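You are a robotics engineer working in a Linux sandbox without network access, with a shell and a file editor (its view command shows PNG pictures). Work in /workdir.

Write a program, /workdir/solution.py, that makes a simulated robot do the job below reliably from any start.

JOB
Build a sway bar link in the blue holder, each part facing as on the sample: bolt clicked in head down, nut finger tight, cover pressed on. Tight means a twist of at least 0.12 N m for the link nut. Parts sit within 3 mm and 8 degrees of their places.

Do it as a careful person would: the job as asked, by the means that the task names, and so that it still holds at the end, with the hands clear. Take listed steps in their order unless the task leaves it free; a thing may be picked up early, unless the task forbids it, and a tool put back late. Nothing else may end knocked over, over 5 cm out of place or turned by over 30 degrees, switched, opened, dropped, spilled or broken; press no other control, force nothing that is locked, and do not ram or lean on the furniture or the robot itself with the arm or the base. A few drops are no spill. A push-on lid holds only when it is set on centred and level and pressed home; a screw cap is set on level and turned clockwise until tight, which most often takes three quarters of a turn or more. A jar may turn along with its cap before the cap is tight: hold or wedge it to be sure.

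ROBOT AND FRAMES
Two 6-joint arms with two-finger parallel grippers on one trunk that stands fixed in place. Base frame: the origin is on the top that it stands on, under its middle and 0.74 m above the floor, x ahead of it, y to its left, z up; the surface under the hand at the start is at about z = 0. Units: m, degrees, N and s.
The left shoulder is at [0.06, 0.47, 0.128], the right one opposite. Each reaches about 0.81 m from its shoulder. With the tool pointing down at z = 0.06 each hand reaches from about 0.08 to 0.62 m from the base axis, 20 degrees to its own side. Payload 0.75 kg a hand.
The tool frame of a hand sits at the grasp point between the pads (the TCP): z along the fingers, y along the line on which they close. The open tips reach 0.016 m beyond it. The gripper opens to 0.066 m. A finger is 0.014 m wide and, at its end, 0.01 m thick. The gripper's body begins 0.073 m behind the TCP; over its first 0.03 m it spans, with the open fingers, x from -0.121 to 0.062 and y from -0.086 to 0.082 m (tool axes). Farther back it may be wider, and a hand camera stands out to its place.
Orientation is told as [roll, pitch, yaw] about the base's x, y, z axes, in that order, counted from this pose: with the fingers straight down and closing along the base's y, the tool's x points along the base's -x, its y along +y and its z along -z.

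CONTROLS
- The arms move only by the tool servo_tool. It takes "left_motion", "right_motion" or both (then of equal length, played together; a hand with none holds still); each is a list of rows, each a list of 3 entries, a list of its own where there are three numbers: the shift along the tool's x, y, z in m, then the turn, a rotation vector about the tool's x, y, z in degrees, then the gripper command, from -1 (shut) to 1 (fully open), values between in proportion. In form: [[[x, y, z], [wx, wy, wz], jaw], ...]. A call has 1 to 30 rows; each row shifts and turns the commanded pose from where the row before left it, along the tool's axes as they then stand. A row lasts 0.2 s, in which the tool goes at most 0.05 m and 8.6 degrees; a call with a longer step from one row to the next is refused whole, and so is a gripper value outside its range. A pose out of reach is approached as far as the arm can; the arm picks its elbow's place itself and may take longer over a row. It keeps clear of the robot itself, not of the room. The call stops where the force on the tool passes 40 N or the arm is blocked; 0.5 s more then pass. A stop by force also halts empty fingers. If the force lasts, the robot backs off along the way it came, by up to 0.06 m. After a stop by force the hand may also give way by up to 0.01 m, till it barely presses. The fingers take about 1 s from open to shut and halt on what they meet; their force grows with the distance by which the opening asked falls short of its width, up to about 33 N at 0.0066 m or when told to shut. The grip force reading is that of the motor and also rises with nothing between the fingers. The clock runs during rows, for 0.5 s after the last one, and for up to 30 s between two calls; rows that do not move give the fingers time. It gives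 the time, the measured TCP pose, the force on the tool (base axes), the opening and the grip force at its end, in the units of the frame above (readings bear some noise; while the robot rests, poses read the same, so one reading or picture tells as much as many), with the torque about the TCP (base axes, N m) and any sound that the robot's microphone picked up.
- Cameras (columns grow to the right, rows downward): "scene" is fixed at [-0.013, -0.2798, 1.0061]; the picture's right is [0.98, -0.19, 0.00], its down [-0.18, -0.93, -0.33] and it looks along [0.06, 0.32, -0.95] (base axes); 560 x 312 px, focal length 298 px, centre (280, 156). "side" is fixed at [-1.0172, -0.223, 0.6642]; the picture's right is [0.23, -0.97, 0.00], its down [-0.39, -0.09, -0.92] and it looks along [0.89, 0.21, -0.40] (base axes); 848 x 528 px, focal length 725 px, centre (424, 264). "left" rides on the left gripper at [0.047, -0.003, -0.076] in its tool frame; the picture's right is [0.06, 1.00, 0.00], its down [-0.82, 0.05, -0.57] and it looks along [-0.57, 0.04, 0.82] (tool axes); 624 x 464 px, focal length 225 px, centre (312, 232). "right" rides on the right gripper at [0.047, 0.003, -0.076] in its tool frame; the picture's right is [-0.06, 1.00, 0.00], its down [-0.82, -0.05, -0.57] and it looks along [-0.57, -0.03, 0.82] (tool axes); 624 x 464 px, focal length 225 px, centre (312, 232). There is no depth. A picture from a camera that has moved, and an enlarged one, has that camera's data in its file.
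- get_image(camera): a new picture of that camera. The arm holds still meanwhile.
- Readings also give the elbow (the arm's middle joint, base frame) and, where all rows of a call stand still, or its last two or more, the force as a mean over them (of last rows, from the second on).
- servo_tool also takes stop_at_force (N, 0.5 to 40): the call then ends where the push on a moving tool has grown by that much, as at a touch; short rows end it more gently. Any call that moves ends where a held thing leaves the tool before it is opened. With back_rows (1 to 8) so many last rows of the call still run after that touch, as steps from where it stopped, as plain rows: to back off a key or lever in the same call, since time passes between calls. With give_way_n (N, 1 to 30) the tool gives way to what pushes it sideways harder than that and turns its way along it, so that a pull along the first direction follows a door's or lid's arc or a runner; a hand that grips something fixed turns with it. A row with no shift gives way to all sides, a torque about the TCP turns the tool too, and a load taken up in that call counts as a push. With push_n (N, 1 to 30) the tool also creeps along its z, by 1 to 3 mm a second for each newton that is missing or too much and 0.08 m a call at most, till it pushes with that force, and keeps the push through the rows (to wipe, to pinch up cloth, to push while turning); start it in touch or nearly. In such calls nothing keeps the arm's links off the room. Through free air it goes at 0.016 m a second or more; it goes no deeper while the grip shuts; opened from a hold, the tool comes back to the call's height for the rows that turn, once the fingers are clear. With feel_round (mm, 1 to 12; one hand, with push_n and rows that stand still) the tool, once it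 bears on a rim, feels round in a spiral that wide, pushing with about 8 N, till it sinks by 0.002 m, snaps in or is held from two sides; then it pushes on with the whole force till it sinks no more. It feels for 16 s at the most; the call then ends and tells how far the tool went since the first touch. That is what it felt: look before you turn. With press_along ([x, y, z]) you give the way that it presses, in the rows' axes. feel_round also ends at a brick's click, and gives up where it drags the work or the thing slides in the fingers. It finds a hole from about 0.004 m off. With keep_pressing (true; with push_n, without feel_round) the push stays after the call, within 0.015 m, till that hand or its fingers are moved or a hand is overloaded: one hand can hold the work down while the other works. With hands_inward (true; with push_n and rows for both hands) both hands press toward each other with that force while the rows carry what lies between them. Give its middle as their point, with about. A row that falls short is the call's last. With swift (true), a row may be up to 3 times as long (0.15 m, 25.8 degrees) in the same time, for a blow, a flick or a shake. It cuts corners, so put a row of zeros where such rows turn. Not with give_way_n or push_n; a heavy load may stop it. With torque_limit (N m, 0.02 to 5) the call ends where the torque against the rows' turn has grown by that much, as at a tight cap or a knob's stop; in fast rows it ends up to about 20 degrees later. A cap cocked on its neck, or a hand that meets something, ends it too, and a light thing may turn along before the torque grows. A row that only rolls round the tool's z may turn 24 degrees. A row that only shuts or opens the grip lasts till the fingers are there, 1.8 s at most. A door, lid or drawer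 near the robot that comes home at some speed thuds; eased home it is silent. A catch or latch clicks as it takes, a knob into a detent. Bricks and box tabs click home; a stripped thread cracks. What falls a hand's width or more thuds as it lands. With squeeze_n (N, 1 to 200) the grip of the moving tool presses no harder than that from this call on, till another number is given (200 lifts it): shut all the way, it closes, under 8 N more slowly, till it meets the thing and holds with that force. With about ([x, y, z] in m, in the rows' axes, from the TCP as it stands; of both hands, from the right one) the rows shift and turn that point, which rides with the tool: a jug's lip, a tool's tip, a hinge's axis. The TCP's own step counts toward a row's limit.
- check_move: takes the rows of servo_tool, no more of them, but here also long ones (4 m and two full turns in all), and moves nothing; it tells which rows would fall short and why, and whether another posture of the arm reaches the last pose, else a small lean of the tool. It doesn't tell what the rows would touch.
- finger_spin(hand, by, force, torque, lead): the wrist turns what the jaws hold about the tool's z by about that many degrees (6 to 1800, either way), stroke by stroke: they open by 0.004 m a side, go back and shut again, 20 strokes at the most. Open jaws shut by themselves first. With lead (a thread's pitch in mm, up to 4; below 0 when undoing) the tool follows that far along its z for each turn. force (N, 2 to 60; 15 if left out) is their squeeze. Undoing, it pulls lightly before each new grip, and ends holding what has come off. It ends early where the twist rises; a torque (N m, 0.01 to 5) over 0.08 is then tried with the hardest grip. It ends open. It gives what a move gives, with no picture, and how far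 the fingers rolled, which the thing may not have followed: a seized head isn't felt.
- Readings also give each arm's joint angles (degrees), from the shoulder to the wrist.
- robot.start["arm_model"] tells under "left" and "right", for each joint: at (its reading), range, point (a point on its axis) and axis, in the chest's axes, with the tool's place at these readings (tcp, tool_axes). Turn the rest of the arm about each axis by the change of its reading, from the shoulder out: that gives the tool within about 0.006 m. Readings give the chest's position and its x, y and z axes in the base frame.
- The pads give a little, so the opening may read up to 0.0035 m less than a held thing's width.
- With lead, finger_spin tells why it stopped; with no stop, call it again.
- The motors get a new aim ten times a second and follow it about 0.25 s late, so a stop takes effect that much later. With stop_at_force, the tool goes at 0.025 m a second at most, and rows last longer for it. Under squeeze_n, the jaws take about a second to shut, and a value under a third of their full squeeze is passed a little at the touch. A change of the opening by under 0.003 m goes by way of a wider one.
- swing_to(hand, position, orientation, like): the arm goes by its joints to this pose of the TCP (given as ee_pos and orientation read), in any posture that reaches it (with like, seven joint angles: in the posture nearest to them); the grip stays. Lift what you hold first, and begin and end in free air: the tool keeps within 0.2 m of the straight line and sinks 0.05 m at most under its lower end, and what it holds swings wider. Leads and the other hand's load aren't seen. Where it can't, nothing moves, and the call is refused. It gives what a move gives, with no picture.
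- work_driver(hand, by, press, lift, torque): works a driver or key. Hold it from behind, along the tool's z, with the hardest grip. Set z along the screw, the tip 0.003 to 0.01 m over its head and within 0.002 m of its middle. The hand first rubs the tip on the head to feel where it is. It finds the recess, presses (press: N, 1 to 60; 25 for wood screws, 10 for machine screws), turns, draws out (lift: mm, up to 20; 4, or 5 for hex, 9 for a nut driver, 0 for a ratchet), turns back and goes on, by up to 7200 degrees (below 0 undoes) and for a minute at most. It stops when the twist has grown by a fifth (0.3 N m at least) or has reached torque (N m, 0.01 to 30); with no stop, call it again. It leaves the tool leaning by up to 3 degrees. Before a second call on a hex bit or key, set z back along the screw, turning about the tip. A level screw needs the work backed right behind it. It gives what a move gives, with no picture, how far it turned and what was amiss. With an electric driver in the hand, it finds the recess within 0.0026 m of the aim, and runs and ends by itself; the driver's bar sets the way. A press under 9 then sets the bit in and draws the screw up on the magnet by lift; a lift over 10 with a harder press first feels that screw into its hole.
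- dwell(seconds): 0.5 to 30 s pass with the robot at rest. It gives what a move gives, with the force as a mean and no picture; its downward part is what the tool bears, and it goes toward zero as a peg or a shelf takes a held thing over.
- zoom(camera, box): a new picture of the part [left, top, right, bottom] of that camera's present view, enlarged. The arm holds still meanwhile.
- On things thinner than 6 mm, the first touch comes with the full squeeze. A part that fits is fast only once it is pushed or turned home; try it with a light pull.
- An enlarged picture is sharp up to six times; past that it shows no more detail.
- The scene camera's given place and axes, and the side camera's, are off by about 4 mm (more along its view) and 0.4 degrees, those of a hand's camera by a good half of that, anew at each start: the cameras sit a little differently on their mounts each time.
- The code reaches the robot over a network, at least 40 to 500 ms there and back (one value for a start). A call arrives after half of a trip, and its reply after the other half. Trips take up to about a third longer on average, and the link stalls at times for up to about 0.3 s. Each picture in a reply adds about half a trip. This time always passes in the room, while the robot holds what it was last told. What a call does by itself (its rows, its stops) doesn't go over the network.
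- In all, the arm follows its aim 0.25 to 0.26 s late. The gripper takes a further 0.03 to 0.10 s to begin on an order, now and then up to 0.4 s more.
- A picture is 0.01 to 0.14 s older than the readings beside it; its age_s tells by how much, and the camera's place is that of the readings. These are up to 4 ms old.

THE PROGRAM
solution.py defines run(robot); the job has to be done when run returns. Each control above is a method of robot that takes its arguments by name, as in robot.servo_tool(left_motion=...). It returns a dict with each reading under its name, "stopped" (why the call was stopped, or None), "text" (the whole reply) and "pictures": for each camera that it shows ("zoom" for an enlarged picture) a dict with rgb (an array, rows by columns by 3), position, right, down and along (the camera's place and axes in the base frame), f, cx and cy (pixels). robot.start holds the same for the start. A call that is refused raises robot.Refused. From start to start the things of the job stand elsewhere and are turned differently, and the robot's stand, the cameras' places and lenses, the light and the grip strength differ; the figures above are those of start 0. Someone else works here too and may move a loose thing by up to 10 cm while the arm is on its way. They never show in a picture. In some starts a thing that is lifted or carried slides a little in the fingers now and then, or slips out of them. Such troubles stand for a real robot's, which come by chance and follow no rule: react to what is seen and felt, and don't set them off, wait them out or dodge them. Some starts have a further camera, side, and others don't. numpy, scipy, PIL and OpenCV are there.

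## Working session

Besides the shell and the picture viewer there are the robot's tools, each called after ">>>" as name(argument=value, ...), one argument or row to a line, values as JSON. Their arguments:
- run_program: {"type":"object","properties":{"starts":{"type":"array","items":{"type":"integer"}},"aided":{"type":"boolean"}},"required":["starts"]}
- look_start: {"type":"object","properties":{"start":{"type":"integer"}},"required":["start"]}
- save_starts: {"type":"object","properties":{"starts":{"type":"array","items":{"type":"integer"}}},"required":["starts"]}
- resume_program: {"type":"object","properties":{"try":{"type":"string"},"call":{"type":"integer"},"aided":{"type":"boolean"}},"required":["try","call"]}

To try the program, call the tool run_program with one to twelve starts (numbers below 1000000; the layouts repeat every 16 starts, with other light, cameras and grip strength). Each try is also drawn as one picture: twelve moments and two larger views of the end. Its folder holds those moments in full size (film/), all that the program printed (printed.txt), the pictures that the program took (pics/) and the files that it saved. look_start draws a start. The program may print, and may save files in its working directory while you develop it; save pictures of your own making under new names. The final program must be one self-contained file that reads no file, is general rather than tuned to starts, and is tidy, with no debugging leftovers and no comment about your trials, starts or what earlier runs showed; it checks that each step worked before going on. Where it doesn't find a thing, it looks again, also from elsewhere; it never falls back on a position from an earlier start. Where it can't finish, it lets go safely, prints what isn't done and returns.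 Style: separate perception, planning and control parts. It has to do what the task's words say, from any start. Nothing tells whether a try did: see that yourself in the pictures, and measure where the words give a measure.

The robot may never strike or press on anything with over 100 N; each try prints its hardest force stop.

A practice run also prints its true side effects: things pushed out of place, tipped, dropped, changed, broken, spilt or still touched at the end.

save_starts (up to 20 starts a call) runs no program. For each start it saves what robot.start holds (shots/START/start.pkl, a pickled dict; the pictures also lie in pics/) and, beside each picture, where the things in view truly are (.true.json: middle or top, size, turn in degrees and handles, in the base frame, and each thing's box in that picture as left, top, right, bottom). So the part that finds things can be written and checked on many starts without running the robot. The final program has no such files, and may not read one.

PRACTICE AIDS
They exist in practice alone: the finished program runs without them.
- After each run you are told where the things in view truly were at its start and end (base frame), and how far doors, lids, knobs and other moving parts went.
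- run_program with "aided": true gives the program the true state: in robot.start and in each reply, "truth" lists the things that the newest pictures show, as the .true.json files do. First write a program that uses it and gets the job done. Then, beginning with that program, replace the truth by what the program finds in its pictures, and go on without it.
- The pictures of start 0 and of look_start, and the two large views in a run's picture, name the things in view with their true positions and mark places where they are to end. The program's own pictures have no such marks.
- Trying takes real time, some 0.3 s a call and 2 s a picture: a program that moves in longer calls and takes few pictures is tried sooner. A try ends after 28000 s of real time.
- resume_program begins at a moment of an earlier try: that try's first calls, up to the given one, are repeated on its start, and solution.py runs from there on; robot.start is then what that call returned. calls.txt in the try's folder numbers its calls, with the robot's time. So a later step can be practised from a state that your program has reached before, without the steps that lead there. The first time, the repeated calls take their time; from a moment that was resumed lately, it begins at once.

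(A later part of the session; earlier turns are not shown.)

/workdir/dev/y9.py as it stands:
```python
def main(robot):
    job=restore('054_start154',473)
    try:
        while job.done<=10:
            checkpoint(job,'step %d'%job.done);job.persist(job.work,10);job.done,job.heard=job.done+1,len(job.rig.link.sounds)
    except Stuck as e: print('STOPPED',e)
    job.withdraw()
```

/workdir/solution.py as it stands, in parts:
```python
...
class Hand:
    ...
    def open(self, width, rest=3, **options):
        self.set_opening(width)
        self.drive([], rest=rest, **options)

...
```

>>> run_program(
  starts=[234,235,237,238,240,241,243,245,246,247,252,255],
)

```text
start 234: the program ran to its end; ended at 1229 s after 738 calls; force stops 0; side effects: none; picture: runs/063_start234/film.png
truly, at the start (base frame, m): dished washer middle [0.205, 0.226, 0.023], turned -114.0 degrees; red bushing middle [0.325, 0.345, 0.01], turned 83.0 degrees; red bushing middle [0.105, -0.14, 0.029], turned -95.0 degrees; dished washer middle [0.23, -0.216, 0.018], turned -95.0 degrees; black spacer middle [0.194, 0.039, 0.028], turned 16.0 degrees; dished washer middle [0.17, -0.146, 0.023], turned -95.0 degrees; red bushing middle [0.137, 0.027, 0.018], turned 167.0 degrees; red bushing middle [0.264, 0.199, 0.029], turned -114.0 degrees; dished washer middle [0.172, 0.311, 0.018], turned -114.0 degrees; long link bolt middle [0.291, 0.259, 0.091], turned -114.0 degrees; link nut middle [0.1, -0.205, 0.023], turned -95.0 degrees; yellow nut cover middle [0.211, -0.012, 0.009], turned -140.0 degrees; sample link middle [0.34, -0.04, 0.094], turned -90.0 degrees; sample sign middle [0.34, -0.165, 0.023], turned -90.0 degrees; nut board middle [0.167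, -0.181, 0.013], turned -95.0 degrees; bolt board middle [0.219, 0.258, 0.017], turned -114.0 degrees
truly, at the end (base frame, m): dished washer middle [0.12, 0.05, 0.132], turned -144.0 degrees; red bushing middle [0.12, 0.05, 0.141], turned -131.0 degrees; red bushing middle [0.12, 0.05, 0.062], turned -103.0 degrees; dished washer middle [0.12, 0.049, 0.07], turned -74.0 degrees; black spacer middle [0.12, 0.051, 0.101], turned 52.0 degrees; dished washer middle [0.12, 0.05, 0.032], turned -100.0 degrees; red bushing middle [0.12, 0.05, 0.041], turned 166.0 degrees; red bushing middle [0.12, 0.05, 0.161], turned -147.0 degrees; dished washer middle [0.12, 0.05, 0.17], turned -117.0 degrees; long link bolt middle [0.12, 0.05, 0.104], turned -150.0 degrees; link nut middle [0.12, 0.05, 0.178], turned -106.0 degrees; yellow nut cover middle [0.12, 0.05, 0.183], turned -150.0 degrees; washer fluid jug middle [0.54, -0.42, 0.135], turned -82.0 degrees; bolt board middle [0.219, 0.258, 0.017], turned -114.0 degrees; grease tube middle [0.54, 0.41, 0.075], turned -96.0 degrees; sample sign middle [0.34, -0.165, 0.023], turned -90.0 degrees
The link is built: bolt clicked in, nut tight, cover pressed on.

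start 235: the program ran to its end; ended at 1155 s after 687 calls; force stops 0; side effects: none; picture: runs/063_start235/film.png
truly, at the start (base frame, m): dished washer middle [0.095, 0.136, 0.023], turned -79.0 degrees; red bushing middle [0.199, 0.047, 0.01], turned -39.0 degrees; red bushing middle [0.095, -0.213, 0.029], turned -87.0 degrees; dished washer middle [0.228, -0.272, 0.018], turned -87.0 degrees; black spacer middle [0.122, 0.062, 0.028], turned 163.0 degrees; dished washer middle [0.16, -0.21, 0.023], turned -87.0 degrees; red bushing middle [0.221, -0.084, 0.01], turned 170.0 degrees; red bushing middle [0.158, 0.148, 0.029], turned -79.0 degrees; dished washer middle [0.019, 0.187, 0.018], turned -79.0 degrees; long link bolt middle [0.146, 0.211, 0.091], turned -79.0 degrees; link nut middle [0.098, -0.278, 0.023], turned -87.0 degrees; yellow nut cover middle [0.014, -0.312, 0.009], turned -126.0 degrees; sample link middle [0.34, -0.14, 0.094], turned -90.0 degrees; sample sign middle [0.34, -0.265, 0.023], turned -90.0 degrees; nut board middle [0.161, -0.245, 0.013], turned -87.0 degrees; bolt board middle [0.088, 0.17, 0.017], turned -79.0 degrees
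truly, at the end (base frame, m): dished washer middle [0.119, -0.05, 0.132], turned -86.0 degrees; red bushing middle [0.12, -0.051, 0.141], turned -33.0 degrees; red bushing middle [0.12, -0.051, 0.062], turned -105.0 degrees; dished washer middle [0.12, -0.051, 0.07], turned -61.0 degrees; black spacer middle [0.12, -0.05, 0.101], turned 162.0 degrees; dished washer middle [0.121, -0.05, 0.032], turned -35.0 degrees; red bushing middle [0.121, -0.05, 0.041], turned -168.0 degrees; red bushing middle [0.12, -0.051, 0.161], turned -95.0 degrees; dished washer middle [0.12, -0.051, 0.17], turned -68.0 degrees; long link bolt middle [0.12, -0.05, 0.104], turned -90.0 degrees; link nut middle [0.12, -0.05, 0.178], turned -122.0 degrees; yellow nut cover middle [0.12, -0.05, 0.183], turned -158.0 degrees; washer fluid jug middle [0.54, -0.52, 0.135], turned -82.0 degrees; sample sign middle [0.34, -0.265, 0.023], turned -90.0 degrees; nut board middle [0.161, -0.245, 0.013], turned -87.0 degrees; grease tube middle [0.54, 0.31, 0.075], turned -96.0 degrees
The link is built: bolt clicked in, nut tight, cover pressed on.

start 237: the program ran to its end; ended at 1141 s after 819 calls; force stops 0; side effects: none; picture: runs/063_start237/film.png
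truly, at the start (base frame, m): dished washer middle [0.233, 0.13, 0.023], turned -92.0 degrees; red bushing middle [0.256, 0.005, 0.01], turned -126.0 degrees; red bushing middle [0.072, -0.188, 0.029], turned -95.0 degrees; dished washer middle [0.196, -0.263, 0.018], turned -95.0 degrees; black spacer middle [0.14, -0.095, 0.036], turned 139.0 degrees; dished washer middle [0.137, -0.193, 0.023], turned -95.0 degrees; red bushing middle [0.092, -0.344, 0.01], turned -20.0 degrees; red bushing middle [0.298, 0.128, 0.029], turned -92.0 degrees; dished washer middle [0.17, 0.197, 0.018], turned -92.0 degrees; long link bolt middle [0.3, 0.193, 0.091], turned -92.0 degrees; link nut middle [0.067, -0.253, 0.023], turned -95.0 degrees; yellow nut cover middle [0.203, 0.028, 0.009], turned 169.0 degrees; sample link middle [0.34, -0.14, 0.094], turned -90.0 degrees; bolt board middle [0.234, 0.165, 0.017], turned -92.0 degrees; sample sign middle [0.34, -0.265, 0.023], turned -90.0 degrees; nut board middle [0.134, -0.228, 0.013], turned -95.0 degrees
truly, at the end (base frame, m): dished washer middle [0.12, -0.05, 0.032], turned -106.0 degrees; red bushing middle [0.12, -0.05, 0.141], turned -150.0 degrees; red bushing middle [0.12, -0.05, 0.161], turned -107.0 degrees; dished washer middle [0.12, -0.05, 0.17], turned -79.0 degrees; black spacer middle [0.12, -0.05, 0.101], turned -164.0 degrees; dished washer middle [0.12, -0.05, 0.132], turned -110.0 degrees; red bushing middle [0.12, -0.05, 0.041], turned -70.0 degrees; red bushing middle [0.12, -0.051, 0.062], turned -137.0 degrees; dished washer middle [0.12, -0.05, 0.07], turned -106.0 degrees; long link bolt middle [0.12, -0.05, 0.104], turned -150.0 degrees; link nut middle [0.12, -0.05, 0.178], turned 178.0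 degrees; yellow nut cover middle [0.12, -0.05, 0.183], turned 170.0 degrees; washer fluid jug middle [0.54, -0.52, 0.135], turned -82.0 degrees; sample sign middle [0.34, -0.265, 0.023], turned -90.0 degrees; nut board middle [0.134, -0.228, 0.013], turned -95.0 degrees; grease tube middle [0.54, 0.31, 0.075], turned -96.0 degrees
The link is built: bolt clicked in, nut tight, cover pressed on.

start 238: the program ran to its end; ended at 1307 s after 892 calls; force stops 0; side effects: none; picture: runs/063_start238/film.png
truly, at the start (base frame, m): dished washer middle [0.266, 0.187, 0.023], turned -51.0 degrees; red bushing middle [0.072, 0.319, 0.01], turned 166.0 degrees; red bushing middle [0.018, -0.165, 0.029], turned -101.0 degrees; dished washer middle [0.132, -0.255, 0.018], turned -101.0 degrees; black spacer middle [0.14, -0.015, 0.036], turned 151.0 degrees; dished washer middle [0.081, -0.178, 0.023], turned -101.0 degrees; red bushing middle [0.114, -0.071, 0.01], turned -174.0 degrees; red bushing middle [0.317, 0.227, 0.029], turned -51.0 degrees; dished washer middle [0.175, 0.197, 0.018], turned -51.0 degrees; long link bolt middle [0.277, 0.278, 0.091], turned -51.0 degrees; link nut middle [0.005, -0.229, 0.023], turned -101.0 degrees; yellow nut cover middle [0.222, -0.174, 0.009], turned 76.0 degrees; sample link middle [0.34, -0.09, 0.094], turned -90.0 degrees; bolt board middle [0.245, 0.214, 0.017], turned -51.0 degrees; sample sign middle [0.34, -0.215, 0.023], turned -90.0 degrees; grease tube middle [0.54, 0.36, 0.075], turned -96.0 degrees
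truly, at the end (base frame, m): dished washer middle [0.12, 0.0, 0.132], turned -106.0 degrees; red bushing middle [0.12, 0.001, 0.041], turned -75.0 degrees; red bushing middle [0.12, 0.001, 0.062], turned -120.0 degrees; dished washer middle [0.12, 0.0, 0.07], turned -94.0 degrees; black spacer middle [0.12, 0.0, 0.101], turned 118.0 degrees; dished washer middle [0.119, 0.0, 0.033], turned -135.0 degrees; red bushing middle [0.12, 0.0, 0.141], turned 177.0 degrees; red bushing middle [0.119, 0.0, 0.162], turned -92.0 degrees; dished washer middle [0.12, 0.0, 0.17], turned -63.0 degrees; long link bolt middle [0.12, 0.0, 0.104], turned -90.0 degrees; link nut middle [0.12, 0.0, 0.178], turned -162.0 degrees; yellow nut cover middle [0.12, 0.0, 0.183], turned 95.0 degrees; washer fluid jug middle [0.54, -0.47, 0.135], turned -82.0 degrees; grease tube middle [0.54, 0.36, 0.075], turned -96.0 degrees; bolt board middle [0.245, 0.214, 0.017], turned -51.0 degrees; sample sign middle [0.34, -0.215, 0.023], turned -90.0 degrees
The link is built: bolt clicked in, nut tight, cover pressed on.

start 240: the program ran to its end; ended at 1408 s after 868 calls; force stops 0; side effects: none; picture: runs/063_start240/film.png
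truly, at the start (base frame, m): dished washer middle [0.058, 0.124, 0.023], turned -73.0 degrees; red bushing middle [-0.071, 0.221, 0.014], turned -158.0 degrees; red bushing middle [0.008, -0.259, 0.029], turned -66.0 degrees; dished washer middle [0.154, -0.267, 0.018], turned -66.0 degrees; black spacer middle [0.097, -0.028, 0.036], turned 175.0 degrees; dished washer middle [0.068, -0.233, 0.023], turned -66.0 degrees; red bushing middle [0.056, -0.181, 0.01], turned 121.0 degrees; red bushing middle [0.12, 0.143, 0.029], turned -73.0 degrees; dished washer middle [-0.023, 0.167, 0.018], turned -73.0 degrees; long link bolt middle [0.101, 0.205, 0.091], turned -73.0 degrees; link nut middle [0.034, -0.319, 0.023], turned -66.0 degrees; yellow nut cover middle [0.074, -0.344, 0.018], turned -62.0 degrees; grease tube middle [0.49, 0.31, 0.075], turned -96.0 degrees; sample link middle [0.29, -0.14, 0.094], turned -90.0 degrees; sample sign middle [0.29, -0.265, 0.023], turned -90.0 degrees; washer fluid jug middle [0.49, -0.52, 0.135], turned -82.0 degrees
truly, at the end (base frame, m): dished washer middle [0.069, -0.05, 0.132], turned -62.0 degrees; red bushing middle [0.07, -0.051, 0.041], turned 5.0 degrees; red bushing middle [0.071, -0.05, 0.062], turned -91.0 degrees; dished washer middle [0.071, -0.05, 0.07], turned -46.0 degrees; black spacer middle [0.07, -0.05, 0.101], turned -105.0 degrees; dished washer middle [0.07, -0.051, 0.033], turned -48.0 degrees; red bushing middle [0.07, -0.05, 0.141], turned 108.0 degrees; red bushing middle [0.07, -0.051, 0.162], turned -92.0 degrees; dished washer middle [0.07, -0.051, 0.17], turned -64.0 degrees; long link bolt middle [0.07, -0.05, 0.104], turned -90.0 degrees; link nut middle [0.07, -0.05, 0.178],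 turned -83.0 degrees; yellow nut cover middle [0.07, -0.05, 0.183], turned -106.0 degrees; washer fluid jug middle [0.49, -0.52, 0.135], turned -82.0 degrees; sample sign middle [0.29, -0.265, 0.023], turned -90.0 degrees; grease tube middle [0.49, 0.31, 0.075], turned -96.0 degrees; nut board middle [0.082, -0.264, 0.013], turned -67.0 degrees
Trying again: the right hand cannot tell where it is.
Trying again: a bushing is not where it was seen.
Trying again: a bushing is not where it was seen.
The link is built: bolt clicked in, nut tight, cover pressed on.

start 241: the program ran to its end; ended at 1057 s after 807 calls; force stops 0; side effects: none; picture: runs/063_start241/film.png
truly, at the start (base frame, m): dished washer middle [0.177, -0.175, 0.023], turned 97.0 degrees; red bushing middle [-0.013, -0.219, 0.01], turned -97.0 degrees; red bushing middle [0.151, 0.164, 0.029], turned 92.0 degrees; dished washer middle [0.018, 0.223, 0.018], turned 92.0 degrees; black spacer middle [0.151, -0.088, 0.028], turned 28.0 degrees; dished washer middle [0.086, 0.161, 0.023], turned 92.0 degrees; red bushing middle [0.008, 0.307, 0.01], turned 73.0 degrees; red bushing middle [0.112, -0.183, 0.029], turned 97.0 degrees; dished washer middle [0.249, -0.231, 0.018], turned 97.0 degrees; long link bolt middle [0.12, -0.248, 0.091], turned 97.0 degrees; link nut middle [0.148, 0.229, 0.023], turned 92.0 degrees; yellow nut cover middle [0.222, 0.051, 0.009], turned 139.0 degrees; bolt board middle [0.181, -0.21, 0.017], turned 97.0 degrees; nut board middle [0.084, 0.196, 0.013], turned 92.0 degrees
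truly, at the end (base frame, m): dished washer middle [0.129, 0.0, 0.132], turned 122.0 degrees; red bushing middle [0.129, 0.0, 0.141], turned -127.0 degrees; red bushing middle [0.13, 0.0, 0.062], turned 83.0 degrees; dished washer middle [0.13, 0.0, 0.07], turned 106.0 degrees; black spacer middle [0.13, 0.0, 0.101], turned 51.0 degrees; dished washer middle [0.13, 0.0, 0.032], turned 68.0 degrees; red bushing middle [0.13, 0.0, 0.041], turned 174.0 degrees; red bushing middle [0.13, 0.0, 0.161], turned 93.0 degrees; dished washer middle [0.129, 0.0, 0.17], turned 125.0 degrees; long link bolt middle [0.13, 0.0, 0.104], turned 90.0 degrees; link nut middle [0.13, 0.0, 0.178], turned 22.0 degrees; yellow nut cover middle [0.13, 0.0, 0.183], turned 137.0 degrees; bolt board middle [0.181, -0.21, 0.017], turned 97.0 degrees; nut board middle [0.084, 0.196, 0.013], turned 93.0 degrees
The link is built: bolt clicked in, nut tight, cover pressed on.

start 243: the program ran to its end; ended at 1028 s after 705 calls; force stops 0; side effects: none; picture: runs/063_start243/film.png
truly, at the start (base frame, m): dished washer middle [0.198, -0.151, 0.023], turned 77.0 degrees; red bushing middle [0.153, -0.316, 0.01], turned -149.0 degrees; red bushing middle [0.251, 0.193, 0.029], turned 97.0 degrees; dished washer middle [0.115, 0.242, 0.018], turned 97.0 degrees; black spacer middle [-0.003, -0.195, 0.028], turned -174.0 degrees; dished washer middle [0.187, 0.185, 0.023], turned 97.0 degrees; red bushing middle [0.297, 0.276, 0.01], turned 24.0 degrees; red bushing middle [0.134, -0.137, 0.029], turned 77.0 degrees; dished washer middle [0.247, -0.228, 0.018], turned 77.0 degrees; long link bolt middle [0.12, -0.2, 0.091], turned 77.0 degrees; link nut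 middle [0.244, 0.257, 0.023], turned 97.0 degrees; yellow nut cover middle [0.031, 0.301, 0.009], turned -62.0 degrees; nut board middle [0.183, 0.22, 0.013], turned 97.0 degrees; bolt board middle [0.19, -0.185, 0.017], turned 77.0 degrees
truly, at the end (base frame, m): dished washer middle [0.131, 0.0, 0.132], turned 74.0 degrees; red bushing middle [0.13, 0.001, 0.141], turned 92.0 degrees; red bushing middle [0.13, 0.0, 0.062], turned 61.0 degrees; dished washer middle [0.13, 0.001, 0.07], turned 89.0 degrees; black spacer middle [0.13, 0.0, 0.101], turned 162.0 degrees; dished washer middle [0.13, 0.001, 0.032], turned 75.0 degrees; red bushing middle [0.13, 0.0, 0.041], turned -28.0 degrees; red bushing middle [0.131, 0.0, 0.161], turned 73.0 degrees; dished washer middle [0.13, 0.0, 0.17], turned 101.0 degrees; long link bolt middle [0.13, 0.0, 0.104], turned 90.0 degrees; link nut middle [0.13, 0.0, 0.178], turned 15.0 degrees; yellow nut cover middle [0.13, 0.0, 0.183], turned -170.0 degrees; nut board middle [0.183, 0.22, 0.013], turned 97.0 degrees; bolt board middle [0.19, -0.185, 0.017], turned 77.0 degrees
The link is built: bolt clicked in, nut tight, cover pressed on.

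start 245: the program ran to its end; ended at 1192 s after 790 calls; force stops 0; side effects: none; picture: runs/063_start245/film.png
truly, at the start (base frame, m): dished washer middle [0.157, 0.109, 0.023], turned -105.0 degrees; red bushing middle [0.14, 0.189, 0.023], turned -177.0 degrees; red bushing middle [0.082, -0.226, 0.029], turned -126.0 degrees; dished washer middle [0.149, -0.355, 0.018], turned -126.0 degrees; black spacer middle [0.2, -0.063, 0.008], turned 179.0 degrees; dished washer middle [0.135, -0.264, 0.023], turned -126.0 degrees; red bushing middle [0.211, -0.313, 0.019], turned -92.0 degrees; red bushing middle [0.219, 0.092, 0.029], turned -105.0 degrees; dished washer middle [0.111, 0.189, 0.018], turned -105.0 degrees; long link bolt middle [0.237, 0.154, 0.091], turned -105.0 degrees; link nut middle [0.044, -0.278, 0.023], turned -126.0 degrees; yellow nut cover middle [0.246, -0.066, 0.009], turned 59.0 degrees; grease tube middle [0.54, 0.31, 0.075], turned -96.0 degrees; washer fluid jug middle [0.54, -0.52, 0.135], turned -82.0 degrees; sample sign middle [0.34, -0.265, 0.023], turned -90.0 degrees; sample link middle [0.34, -0.14, 0.094], turned -90.0 degrees
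truly, at the end (base frame, m): dished washer middle [0.12, -0.05, 0.032], turned -103.0 degrees; red bushing middle [0.12, -0.05, 0.141], turned 100.0 degrees; red bushing middle [0.12, -0.05, 0.161], turned -154.0 degrees; dished washer middle [0.12, -0.049, 0.17], turned -73.0 degrees; black spacer middle [0.12, -0.051, 0.101], turned -155.0 degrees; dished washer middle [0.12, -0.05, 0.132], turned -133.0 degrees; red bushing middle [0.12, -0.05, 0.041], turned -13.0 degrees; red bushing middle [0.12, -0.05, 0.062], turned -104.0 degrees; dished washer middle [0.12, -0.05, 0.07], turned 169.0 degrees; long link bolt middle [0.12, -0.05, 0.104], turned -150.0 degrees; link nut middle [0.12, -0.05, 0.178], turned 173.0 degrees; yellow nut cover middle [0.12, -0.05, 0.183], turned 101.0 degrees; washer fluid jug middle [0.54, -0.52, 0.135], turned -82.0 degrees; sample sign middle [0.34, -0.265, 0.023], turned -90.0 degrees; nut board middle [0.114, -0.292, 0.013], turned -126.0 degrees; grease tube middle [0.54, 0.31, 0.075], turned -96.0 degrees
The link is built: bolt clicked in, nut tight, cover pressed on.

start 246: the program ran to its end; ended at 1577 s after 878 calls; force stops 0; side effects: none; picture: runs/063_start246/film.png
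truly, at the start (base frame, m): dished washer middle [0.152, 0.252, 0.023], turned -72.0 degrees; red bushing middle [0.092, 0.324, 0.019], turned 157.0 degrees; red bushing middle [0.1, -0.074, 0.029], turned -95.0 degrees; dished washer middle [0.223, -0.151, 0.018], turned -95.0 degrees; black spacer middle [0.133, 0.02, 0.036], turned -49.0 degrees; dished washer middle [0.164, -0.08, 0.023], turned -95.0 degrees; red bushing middle [0.039, -0.249, 0.01], turned -164.0 degrees; red bushing middle [0.214, 0.271, 0.029], turned -72.0 degrees; dished washer middle [0.071, 0.294, 0.018], turned -72.0 degrees; long link bolt middle [0.194, 0.333, 0.091], turned -72.0 degrees; link nut middle [0.094, -0.139, 0.023], turned -95.0 degrees; yellow nut cover middle [-0.022, -0.108, 0.009], turned -88.0 degrees; sample link middle [0.34, -0.04, 0.094], turned -90.0 degrees; sample sign middle [0.34, -0.165, 0.023], turned -90.0 degrees; nut board middle [0.161, -0.115, 0.013], turned -95.0 degrees; bolt board middle [0.142, 0.285, 0.017], turned -72.0 degrees
truly, at the end (base frame, m): dished washer middle [0.119, 0.05, 0.132], turned -110.0 degrees; red bushing middle [0.12, 0.05, 0.141], turned -178.0 degrees; dished washer middle [0.119, 0.05, 0.07], turned -83.0 degrees; black spacer middle [0.119, 0.05, 0.101], turned -40.0 degrees; dished washer middle [0.12, 0.05, 0.032], turned -127.0 degrees; red bushing middle [0.121, 0.05, 0.041], turned 175.0 degrees; red bushing middle [0.12, 0.05, 0.161], turned -89.0 degrees; dished washer middle [0.12, 0.05, 0.17], turned 48.0 degrees; long link bolt middle [0.12, 0.05, 0.104], turned -91.0 degrees; link nut middle [0.12, 0.05, 0.178], turned -111.0 degrees; yellow nut cover middle [0.12, 0.05, 0.183], turned -169.0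 degrees; washer fluid jug middle [0.54, -0.42, 0.135], turned -82.0 degrees; bolt board middle [0.142, 0.285, 0.017], turned -72.0 degrees; grease tube middle [0.54, 0.41, 0.075], turned -96.0 degrees; sample sign middle [0.34, -0.165, 0.023], turned -90.0 degrees
Trying again: the top of the link is not seen.
Trying again: the top of the link is not seen.
Trying again: the top of the link is not seen.
The link is built: bolt clicked in, nut tight, cover pressed on.

start 247: the program ran to its end; ended at 1534 s after 931 calls; force stops 0; side effects: none; picture: runs/063_start247/film.png
truly, at the start (base frame, m): dished washer middle [0.192, 0.128, 0.023], turned -70.0 degrees; red bushing middle [0.087, 0.22, 0.013], turned -145.0 degrees; red bushing middle [0.046, -0.245, 0.029], turned -108.0 degrees; dished washer middle [0.15, -0.346, 0.018], turned -108.0 degrees; black spacer middle [0.215, -0.086, 0.028], turned 139.0 degrees; dished washer middle [0.108, -0.265, 0.023], turned -108.0 degrees; red bushing middle [0.091, -0.087, 0.018], turned 58.0 degrees; red bushing middle [0.253, 0.15, 0.029], turned -70.0 degrees; dished washer middle [0.108, 0.167, 0.018], turned -70.0 degrees; long link bolt middle [0.231, 0.211, 0.091], turned -70.0 degrees; link nut middle [0.026, -0.307, 0.023], turned -108.0 degrees; yellow nut cover middle [0.115, -0.155, 0.009], turned 145.0 degrees; sample link middle [0.29, -0.14, 0.094], turned -90.0 degrees; sample sign middle [0.29, -0.265, 0.023], turned -90.0 degrees; bolt board middle [0.18, 0.161, 0.017], turned -70.0 degrees; nut board middle [0.097, -0.298, 0.013], turned -108.0 degrees
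truly, at the end (base frame, m): dished washer middle [0.07, -0.051, 0.132], turned -127.0 degrees; red bushing middle [0.07, -0.05, 0.141], turned -22.0 degrees; red bushing middle [0.07, -0.05, 0.062], turned -109.0 degrees; dished washer middle [0.071, -0.049, 0.07], turned -71.0 degrees; black spacer middle [0.071, -0.05, 0.101], turned -151.0 degrees; dished washer middle [0.07, -0.05, 0.032], turned -126.0 degrees; red bushing middle [0.07, -0.05, 0.041], turned -149.0 degrees; red bushing middle [0.07, -0.05, 0.161], turned -104.0 degrees; dished washer middle [0.07, -0.05, 0.17], turned -91.0 degrees; long link bolt middle [0.07, -0.05, 0.104], turned -90.0 degrees; link nut middle [0.07, -0.05, 0.178], turned -167.0 degrees; yellow nut cover middle [0.07, -0.05, 0.183], turned 162.0 degrees; washer fluid jug middle [0.49, -0.52, 0.135], turned -82.0 degrees; sample sign middle [0.29, -0.265, 0.023], turned -90.0 degrees; grease tube middle [0.49, 0.31, 0.075], turned -96.0 degrees; nut board middle [0.097, -0.298, 0.013], turned -108.0 degrees
The link is built: bolt clicked in, nut tight, cover pressed on.

start 252: the program ran to its end; ended at 1305 s after 852 calls; force stops 0; side effects: none; picture: runs/063_start252/film.png
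truly, at the start (base frame, m): dished washer middle [0.073, 0.175, 0.023], turned -70.0 degrees; red bushing middle [0.258, 0.123, 0.01], turned -98.0 degrees; red bushing middle [0.077, -0.154, 0.029], turned -76.0 degrees; dished washer middle [0.219, -0.187, 0.018], turned -76.0 degrees; black spacer middle [0.056, 0.061, 0.008], turned 74.0 degrees; dished washer middle [0.14, -0.139, 0.023], turned -76.0 degrees; red bushing middle [0.189, -0.185, 0.023], turned -99.0 degrees; red bushing middle [0.135, 0.197, 0.029], turned -70.0 degrees; dished washer middle [-0.01, 0.215, 0.018], turned -70.0 degrees; long link bolt middle [0.113, 0.258, 0.091], turned -70.0 degrees; link nut middle [0.093, -0.218, 0.023], turned -76.0 degrees; yellow nut cover middle [0.329, 0.107, 0.009], turned 10.0 degrees; sample link middle [0.34, -0.04, 0.094], turned -90.0 degrees; sample sign middle [0.34, -0.165, 0.023], turned -90.0 degrees; nut board middle [0.149, -0.173, 0.013], turned -76.0 degrees; bolt board middle [0.062, 0.208, 0.017], turned -70.0 degrees
truly, at the end (base frame, m): dished washer middle [0.12, 0.05, 0.132], turned -81.0 degrees; red bushing middle [0.12, 0.05, 0.041], turned -134.0 degrees; red bushing middle [0.12, 0.05, 0.062], turned -78.0 degrees; dished washer middle [0.12, 0.049, 0.07], turned 9.0 degrees; black spacer middle [0.12, 0.05, 0.101], turned -177.0 degrees; dished washer middle [0.12, 0.05, 0.033], turned -44.0 degrees; red bushing middle [0.12, 0.05, 0.141], turned -31.0 degrees; red bushing middle [0.12, 0.05, 0.162], turned -75.0 degrees; dished washer middle [0.12, 0.051, 0.17], turned -35.0 degrees; long link bolt middle [0.12, 0.05, 0.104], turned -90.0 degrees; link nut middle [0.12, 0.05, 0.178], turned -83.0 degrees; yellow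 nut cover middle [0.12, 0.05, 0.183], turned -22.0 degrees; washer fluid jug middle [0.54, -0.42, 0.135], turned -82.0 degrees; grease tube middle [0.54, 0.41, 0.075], turned -96.0 degrees; sample sign middle [0.34, -0.165, 0.023], turned -90.0 degrees; nut board middle [0.148, -0.173, 0.013], turned -76.0 degrees
The link is built: bolt clicked in, nut tight, cover pressed on.

start 255: the program ran to its end; ended at 1281 s after 820 calls; force stops 0; side effects: none; picture: runs/063_start255/film.png
truly, at the start (base frame, m): dished washer middle [0.183, 0.255, 0.023], turned -94.0 degrees; red bushing middle [0.0, 0.246, 0.01], turned 46.0 degrees; red bushing middle [-0.019, -0.099, 0.029], turned -91.0 degrees; dished washer middle [0.11, -0.165, 0.018], turned -91.0 degrees; black spacer middle [0.05, 0.343, 0.008], turned 85.0 degrees; dished washer middle [0.046, -0.099, 0.023], turned -91.0 degrees; red bushing middle [0.264, -0.066, 0.01], turned -160.0 degrees; red bushing middle [0.248, 0.25, 0.029], turned -94.0 degrees; dished washer middle [0.124, 0.325, 0.018], turned -94.0 degrees; long link bolt middle [0.253, 0.315, 0.091], turned -94.0 degrees; link nut middle [-0.02, -0.164, 0.023], turned -91.0 degrees; yellow nut cover middle [-0.02, -0.27, 0.009], turned 90.0 degrees; washer fluid jug middle [0.54, -0.42, 0.135], turned -82.0 degrees; bolt board middle [0.186, 0.29, 0.017], turned -94.0 degrees; sample sign middle [0.34, -0.165, 0.023], turned -90.0 degrees; grease tube middle [0.54, 0.41, 0.075], turned -96.0 degrees
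truly, at the end (base frame, m): dished washer middle [0.12, 0.05, 0.032], turned -110.0 degrees; red bushing middle [0.121, 0.05, 0.041], turned 68.0 degrees; red bushing middle [0.12, 0.05, 0.161], turned -151.0 degrees; dished washer middle [0.12, 0.051, 0.17], turned -99.0 degrees; black spacer middle [0.12, 0.051, 0.101], turned -4.0 degrees; dished washer middle [0.12, 0.05, 0.132], turned -76.0 degrees; red bushing middle [0.12, 0.05, 0.141], turned 146.0 degrees; red bushing middle [0.12, 0.05, 0.062], turned -95.0 degrees; dished washer middle [0.121, 0.05, 0.07], turned -113.0 degrees; long link bolt middle [0.12, 0.05, 0.104], turned -150.0 degrees; link nut middle [0.12, 0.05, 0.178], turned 165.0 degrees; yellow nut cover middle [0.12, 0.05, 0.183], turned 59.0 degrees; washer fluid jug middle [0.54, -0.42, 0.135], turned -82.0 degrees; bolt board middle [0.186, 0.29, 0.017], turned -94.0 degrees; grease tube middle [0.54, 0.41, 0.075], turned -96.0 degrees; sample sign middle [0.34, -0.165, 0.023], turned -90.0 degrees
Trying again: a spacer is not where it was seen.
The link is built: bolt clicked in, nut tight, cover pressed on.
```

View /workdir/runs/063_start246/film.png

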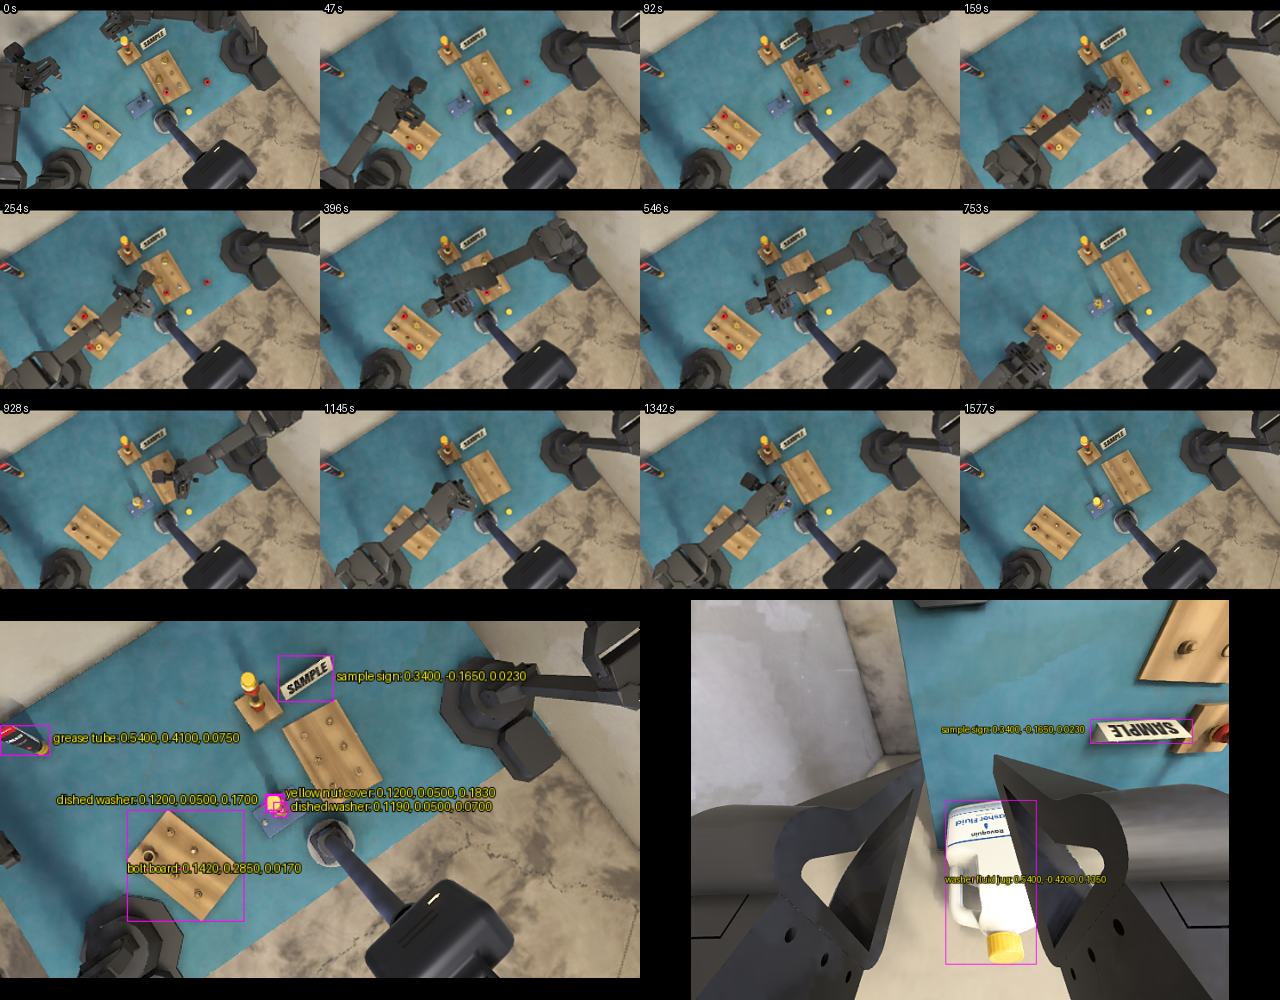

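```bash
cd /workdir; ls runs/063_start246/pics | grep png | tr '\n' ' '; echo; grep -n "get_image" runs/063_start246/calls.txt | tr '\n' ';'; cat dev/res.sh; cat dev/mk.sh
```

```text
000_left.png 000_right.png 000_scene.png 000_side.png 007_scene.png 008_zoom.png 009_zoom.png 010_zoom.png 011_zoom.png 012_zoom.png 013_zoom.png 014_zoom.png 015_zoom.png 017_zoom.png 020_zoom.png 023_zoom.png 026_zoom.png 029_zoom.png 031_zoom.png 032_zoom.png 035_zoom.png 038_zoom.png 039_zoom.png 045_zoom.png 048_zoom.png 051_zoom.png 053_zoom.png 057_zoom.png 058_zoom.png 061_zoom.png 064_zoom.png 067_zoom.png 072_zoom.png 075_zoom.png 088_zoom.png 102_zoom.png 104_zoom.png 111_zoom.png 112_zoom.png 117_zoom.png 118_zoom.png 119_zoom.png 124_zoom.png 125_zoom.png 130_zoom.png 131_zoom.png 137_zoom.png 139_zoom.png 141_zoom.png 142_zoom.png 145_zoom.png 146_zoom.png 152_zoom.png 153_zoom.png 155_zoom.png 156_zoom.png 162_zoom.png 163_zoom.png 167_zoom.png 168_zoom.png 176_zoom.png 178_zoom.png 180_zoom.png 189_zoom.png 193_zoom.png 194_zoom.png 199_zoom.png 201_zoom.png 204_zoom.png 208_zoom.png 217_zoom.png 221_zoom.png 226_zoom.png 229_zoom.png 235_zoom.png 238_zoom.png 239_zoom.png 249_zoom.png 252_zoom.png 264_zoom.png 266_zoom.png 268_zoom.png 274_zoom.png 278_zoom.png 279_zoom.png 283_zoom.png 286_zoom.png 295_zoom.png 299_zoom.png 301_zoom.png 306_zoom.png 309_zoom.png 310_zoom.png 315_zoom.png 318_zoom.png 329_zoom.png 331_zoom.png 334_zoom.png 336_zoom.png 346_zoom.png 349_zoom.png 350_zoom.png 357_zoom.png 360_zoom.png 369_zoom.png 375_zoom.png 377_zoom.png 384_zoom.png 388_zoom.png 389_zoom.png 404_zoom.png 406_zoom.png 409_zoom.png 416_zoom.png 419_zoom.png 511_zoom.png 513_zoom.png 518_zoom.png 522_zoom.png 523_zoom.png 527_zoom.png 529_zoom.png 532_zoom.png 539_zoom.png 544_zoom.png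 546_zoom.png 552_zoom.png 556_zoom.png 557_zoom.png 561_zoom.png 563_zoom.png 565_zoom.png 571_zoom.png 576_zoom.png 578_zoom.png 582_zoom.png 586_zoom.png 587_zoom.png 595_zoom.png 597_zoom.png 602_zoom.png 607_zoom.png 609_zoom.png 613_zoom.png 616_zoom.png 617_zoom.png 621_zoom.png 642_zoom.png 646_zoom.png 679_zoom.png 720_zoom.png 749_zoom.png 779_zoom.png 811_zoom.png 838_zoom.png 864_zoom.png 868_zoom.png 870_zoom.png 872_zoom.png 876_zoom.png 881_zoom.png 882_zoom.png 887_zoom.png 888_zoom.png 892_zoom.png 893_zoom.png 906_zoom.png 908_zoom.png 910_zoom.png 920_zoom.png 923_zoom.png 924_zoom.png 929_zoom.png 937_zoom.png 
5:5 13.0 s get_image;#!/bin/bash
# res.sh RUN CALL LASTSTEP [extra files]: build a program that goes on from a Job checkpoint
cd /workdir/dev; cat > y9.py <<EOT
def main(robot):
    job=restore('$1',$2)
    try:
        while job.done<=$3:
            checkpoint(job,'step %d'%job.done);job.persist(job.work,10);job.done,job.heard=job.done+1,len(job.rig.link.sounds)
    except Stuck as e: print('STOPPED',e)
    job.withdraw()
EOT
./mk.sh ${@:4} y9.py
#!/bin/bash
cd /workdir/dev; (echo "import os;os.environ['OPENBLAS_NUM_THREADS']='1'"; cat ../src/*.py xlib.py $@) > ../solution.py; python3 -m pyflakes ../solution.py 2>/dev/null | grep -v 'imported but' ; python3 -c "import ast;ast.parse(open('../solution.py').read())"
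```

```bash
cd /workdir; cat > tmp/mont.py <<'E'
import sys,cv2,numpy as np
d=sys.argv[1];ids=sys.argv[3].split(',');w=int(sys.argv[4]) if len(sys.argv)>4 else 312
ims=[]
for i in ids:
    im=cv2.imread(f'/workdir/runs/{d}/pics/{int(i):03d}_zoom.png');im=cv2.resize(im,(w,int(w*464/624)),interpolation=cv2.INTER_AREA)
    cv2.putText(im,i,(3,16),0,0.6,(255,0,255),2);ims.append(im)
n=1560//w
while len(ims)%n: ims.append(ims[0]*0)
cv2.imwrite(sys.argv[2],np.vstack([np.hstack(ims[k:k+n]) for k in range(0,len(ims),n)]))
E
python3 tmp/mont.py 063_start246 tmp/m246.png 194,239,279,310,350,389,523,557,587,617,621,642,646,679,720,749,779,811,838,864,868,870,872,876,881,882,887,888,892,893; awk '{print $2,$4}' runs/063_start246/calls.txt | awk 'NR>1 && $1-p>12 {print NR, p, $1, $2} {p=$1}' | tail -30
```

```text
(no output)
```

View /workdir/tmp/m246.png

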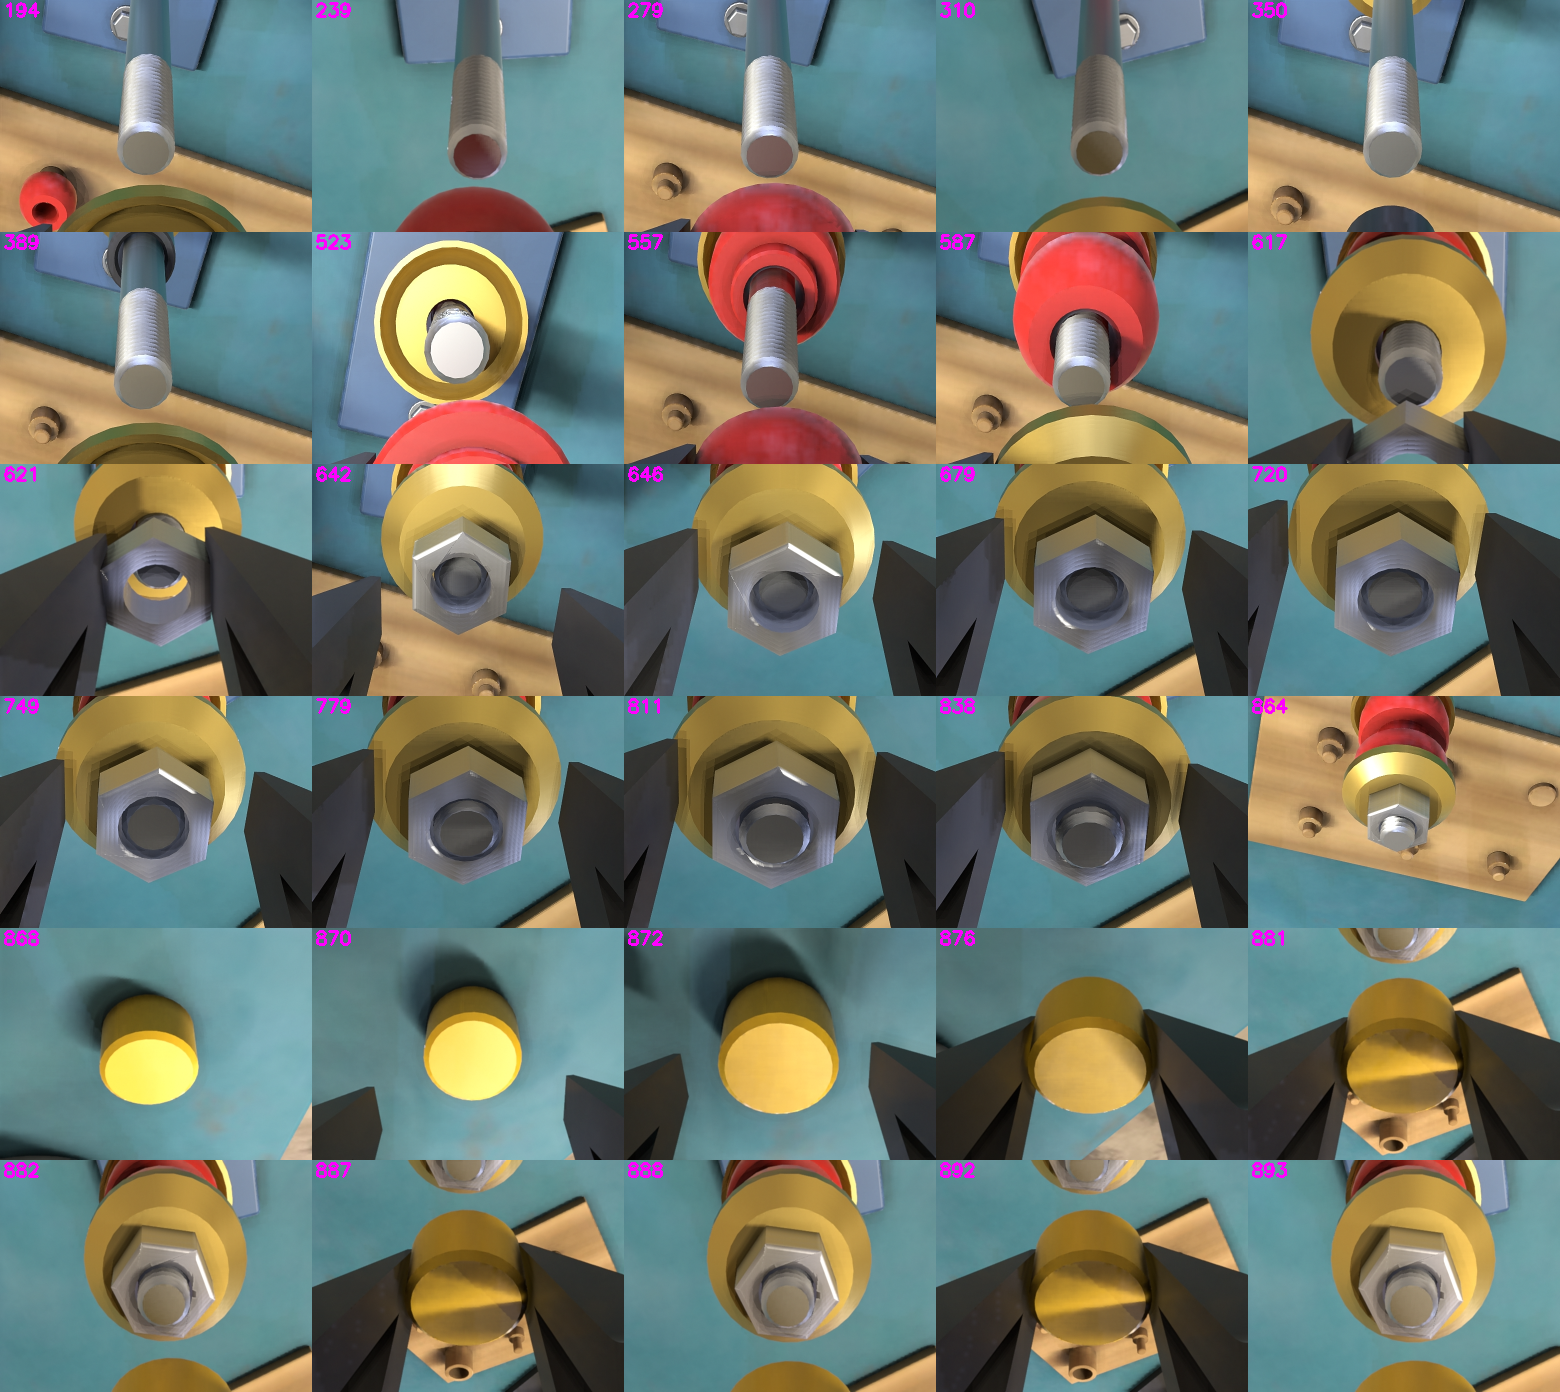

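```bash
cd /workdir; cat runs/063_start246/pics/882_zoom.json; cat > tmp/t1.py <<'E'
import sys,json;sys.path.insert(0,'/workdir')
from solution import *
def load(d,i):
    j=json.load(open(f'/workdir/runs/{d}/pics/{i:03d}_zoom.json'));j['rgb']=cv2.imread(f'/workdir/runs/{d}/pics/{i:03d}_zoom.png')[:,:,::-1]
    return j
j=load('063_start246',882);print(j.keys())
E
python3 tmp/t1.py; python3 tmp/mont.py 063_start246 tmp/m246.png 204,252,286,318,360,409,529,563,595,937; ls runs/062_start224/pics | grep png | tail -32 | tr '\n' ' '
```

```text
{"position": [0.1088, 0.0034, 0.2741], "right": [-0.9565, 0.2848, 0.0627], "down": [0.2338, 0.6201, 0.749], "along": [0.1745, 0.731, -0.6597], "f": 993.0, "cx": 354.0, "cy": 702.6, "age_s": 0.021}dict_keys(['position', 'right', 'down', 'along', 'f', 'cx', 'cy', 'age_s', 'rgb'])
453_zoom.png 456_zoom.png 461_zoom.png 467_zoom.png 469_zoom.png 473_zoom.png 477_zoom.png 478_zoom.png 483_zoom.png 485_zoom.png 502_zoom.png 506_zoom.png 539_zoom.png 573_zoom.png 599_zoom.png 627_zoom.png 658_zoom.png 689_zoom.png 716_zoom.png 718_zoom.png 775_zoom.png 777_zoom.png 787_zoom.png 793_zoom.png 794_zoom.png 798_zoom.png 799_zoom.png 808_zoom.png 810_zoom.png 813_zoom.png 820_zoom.png 823_zoom.png 
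```

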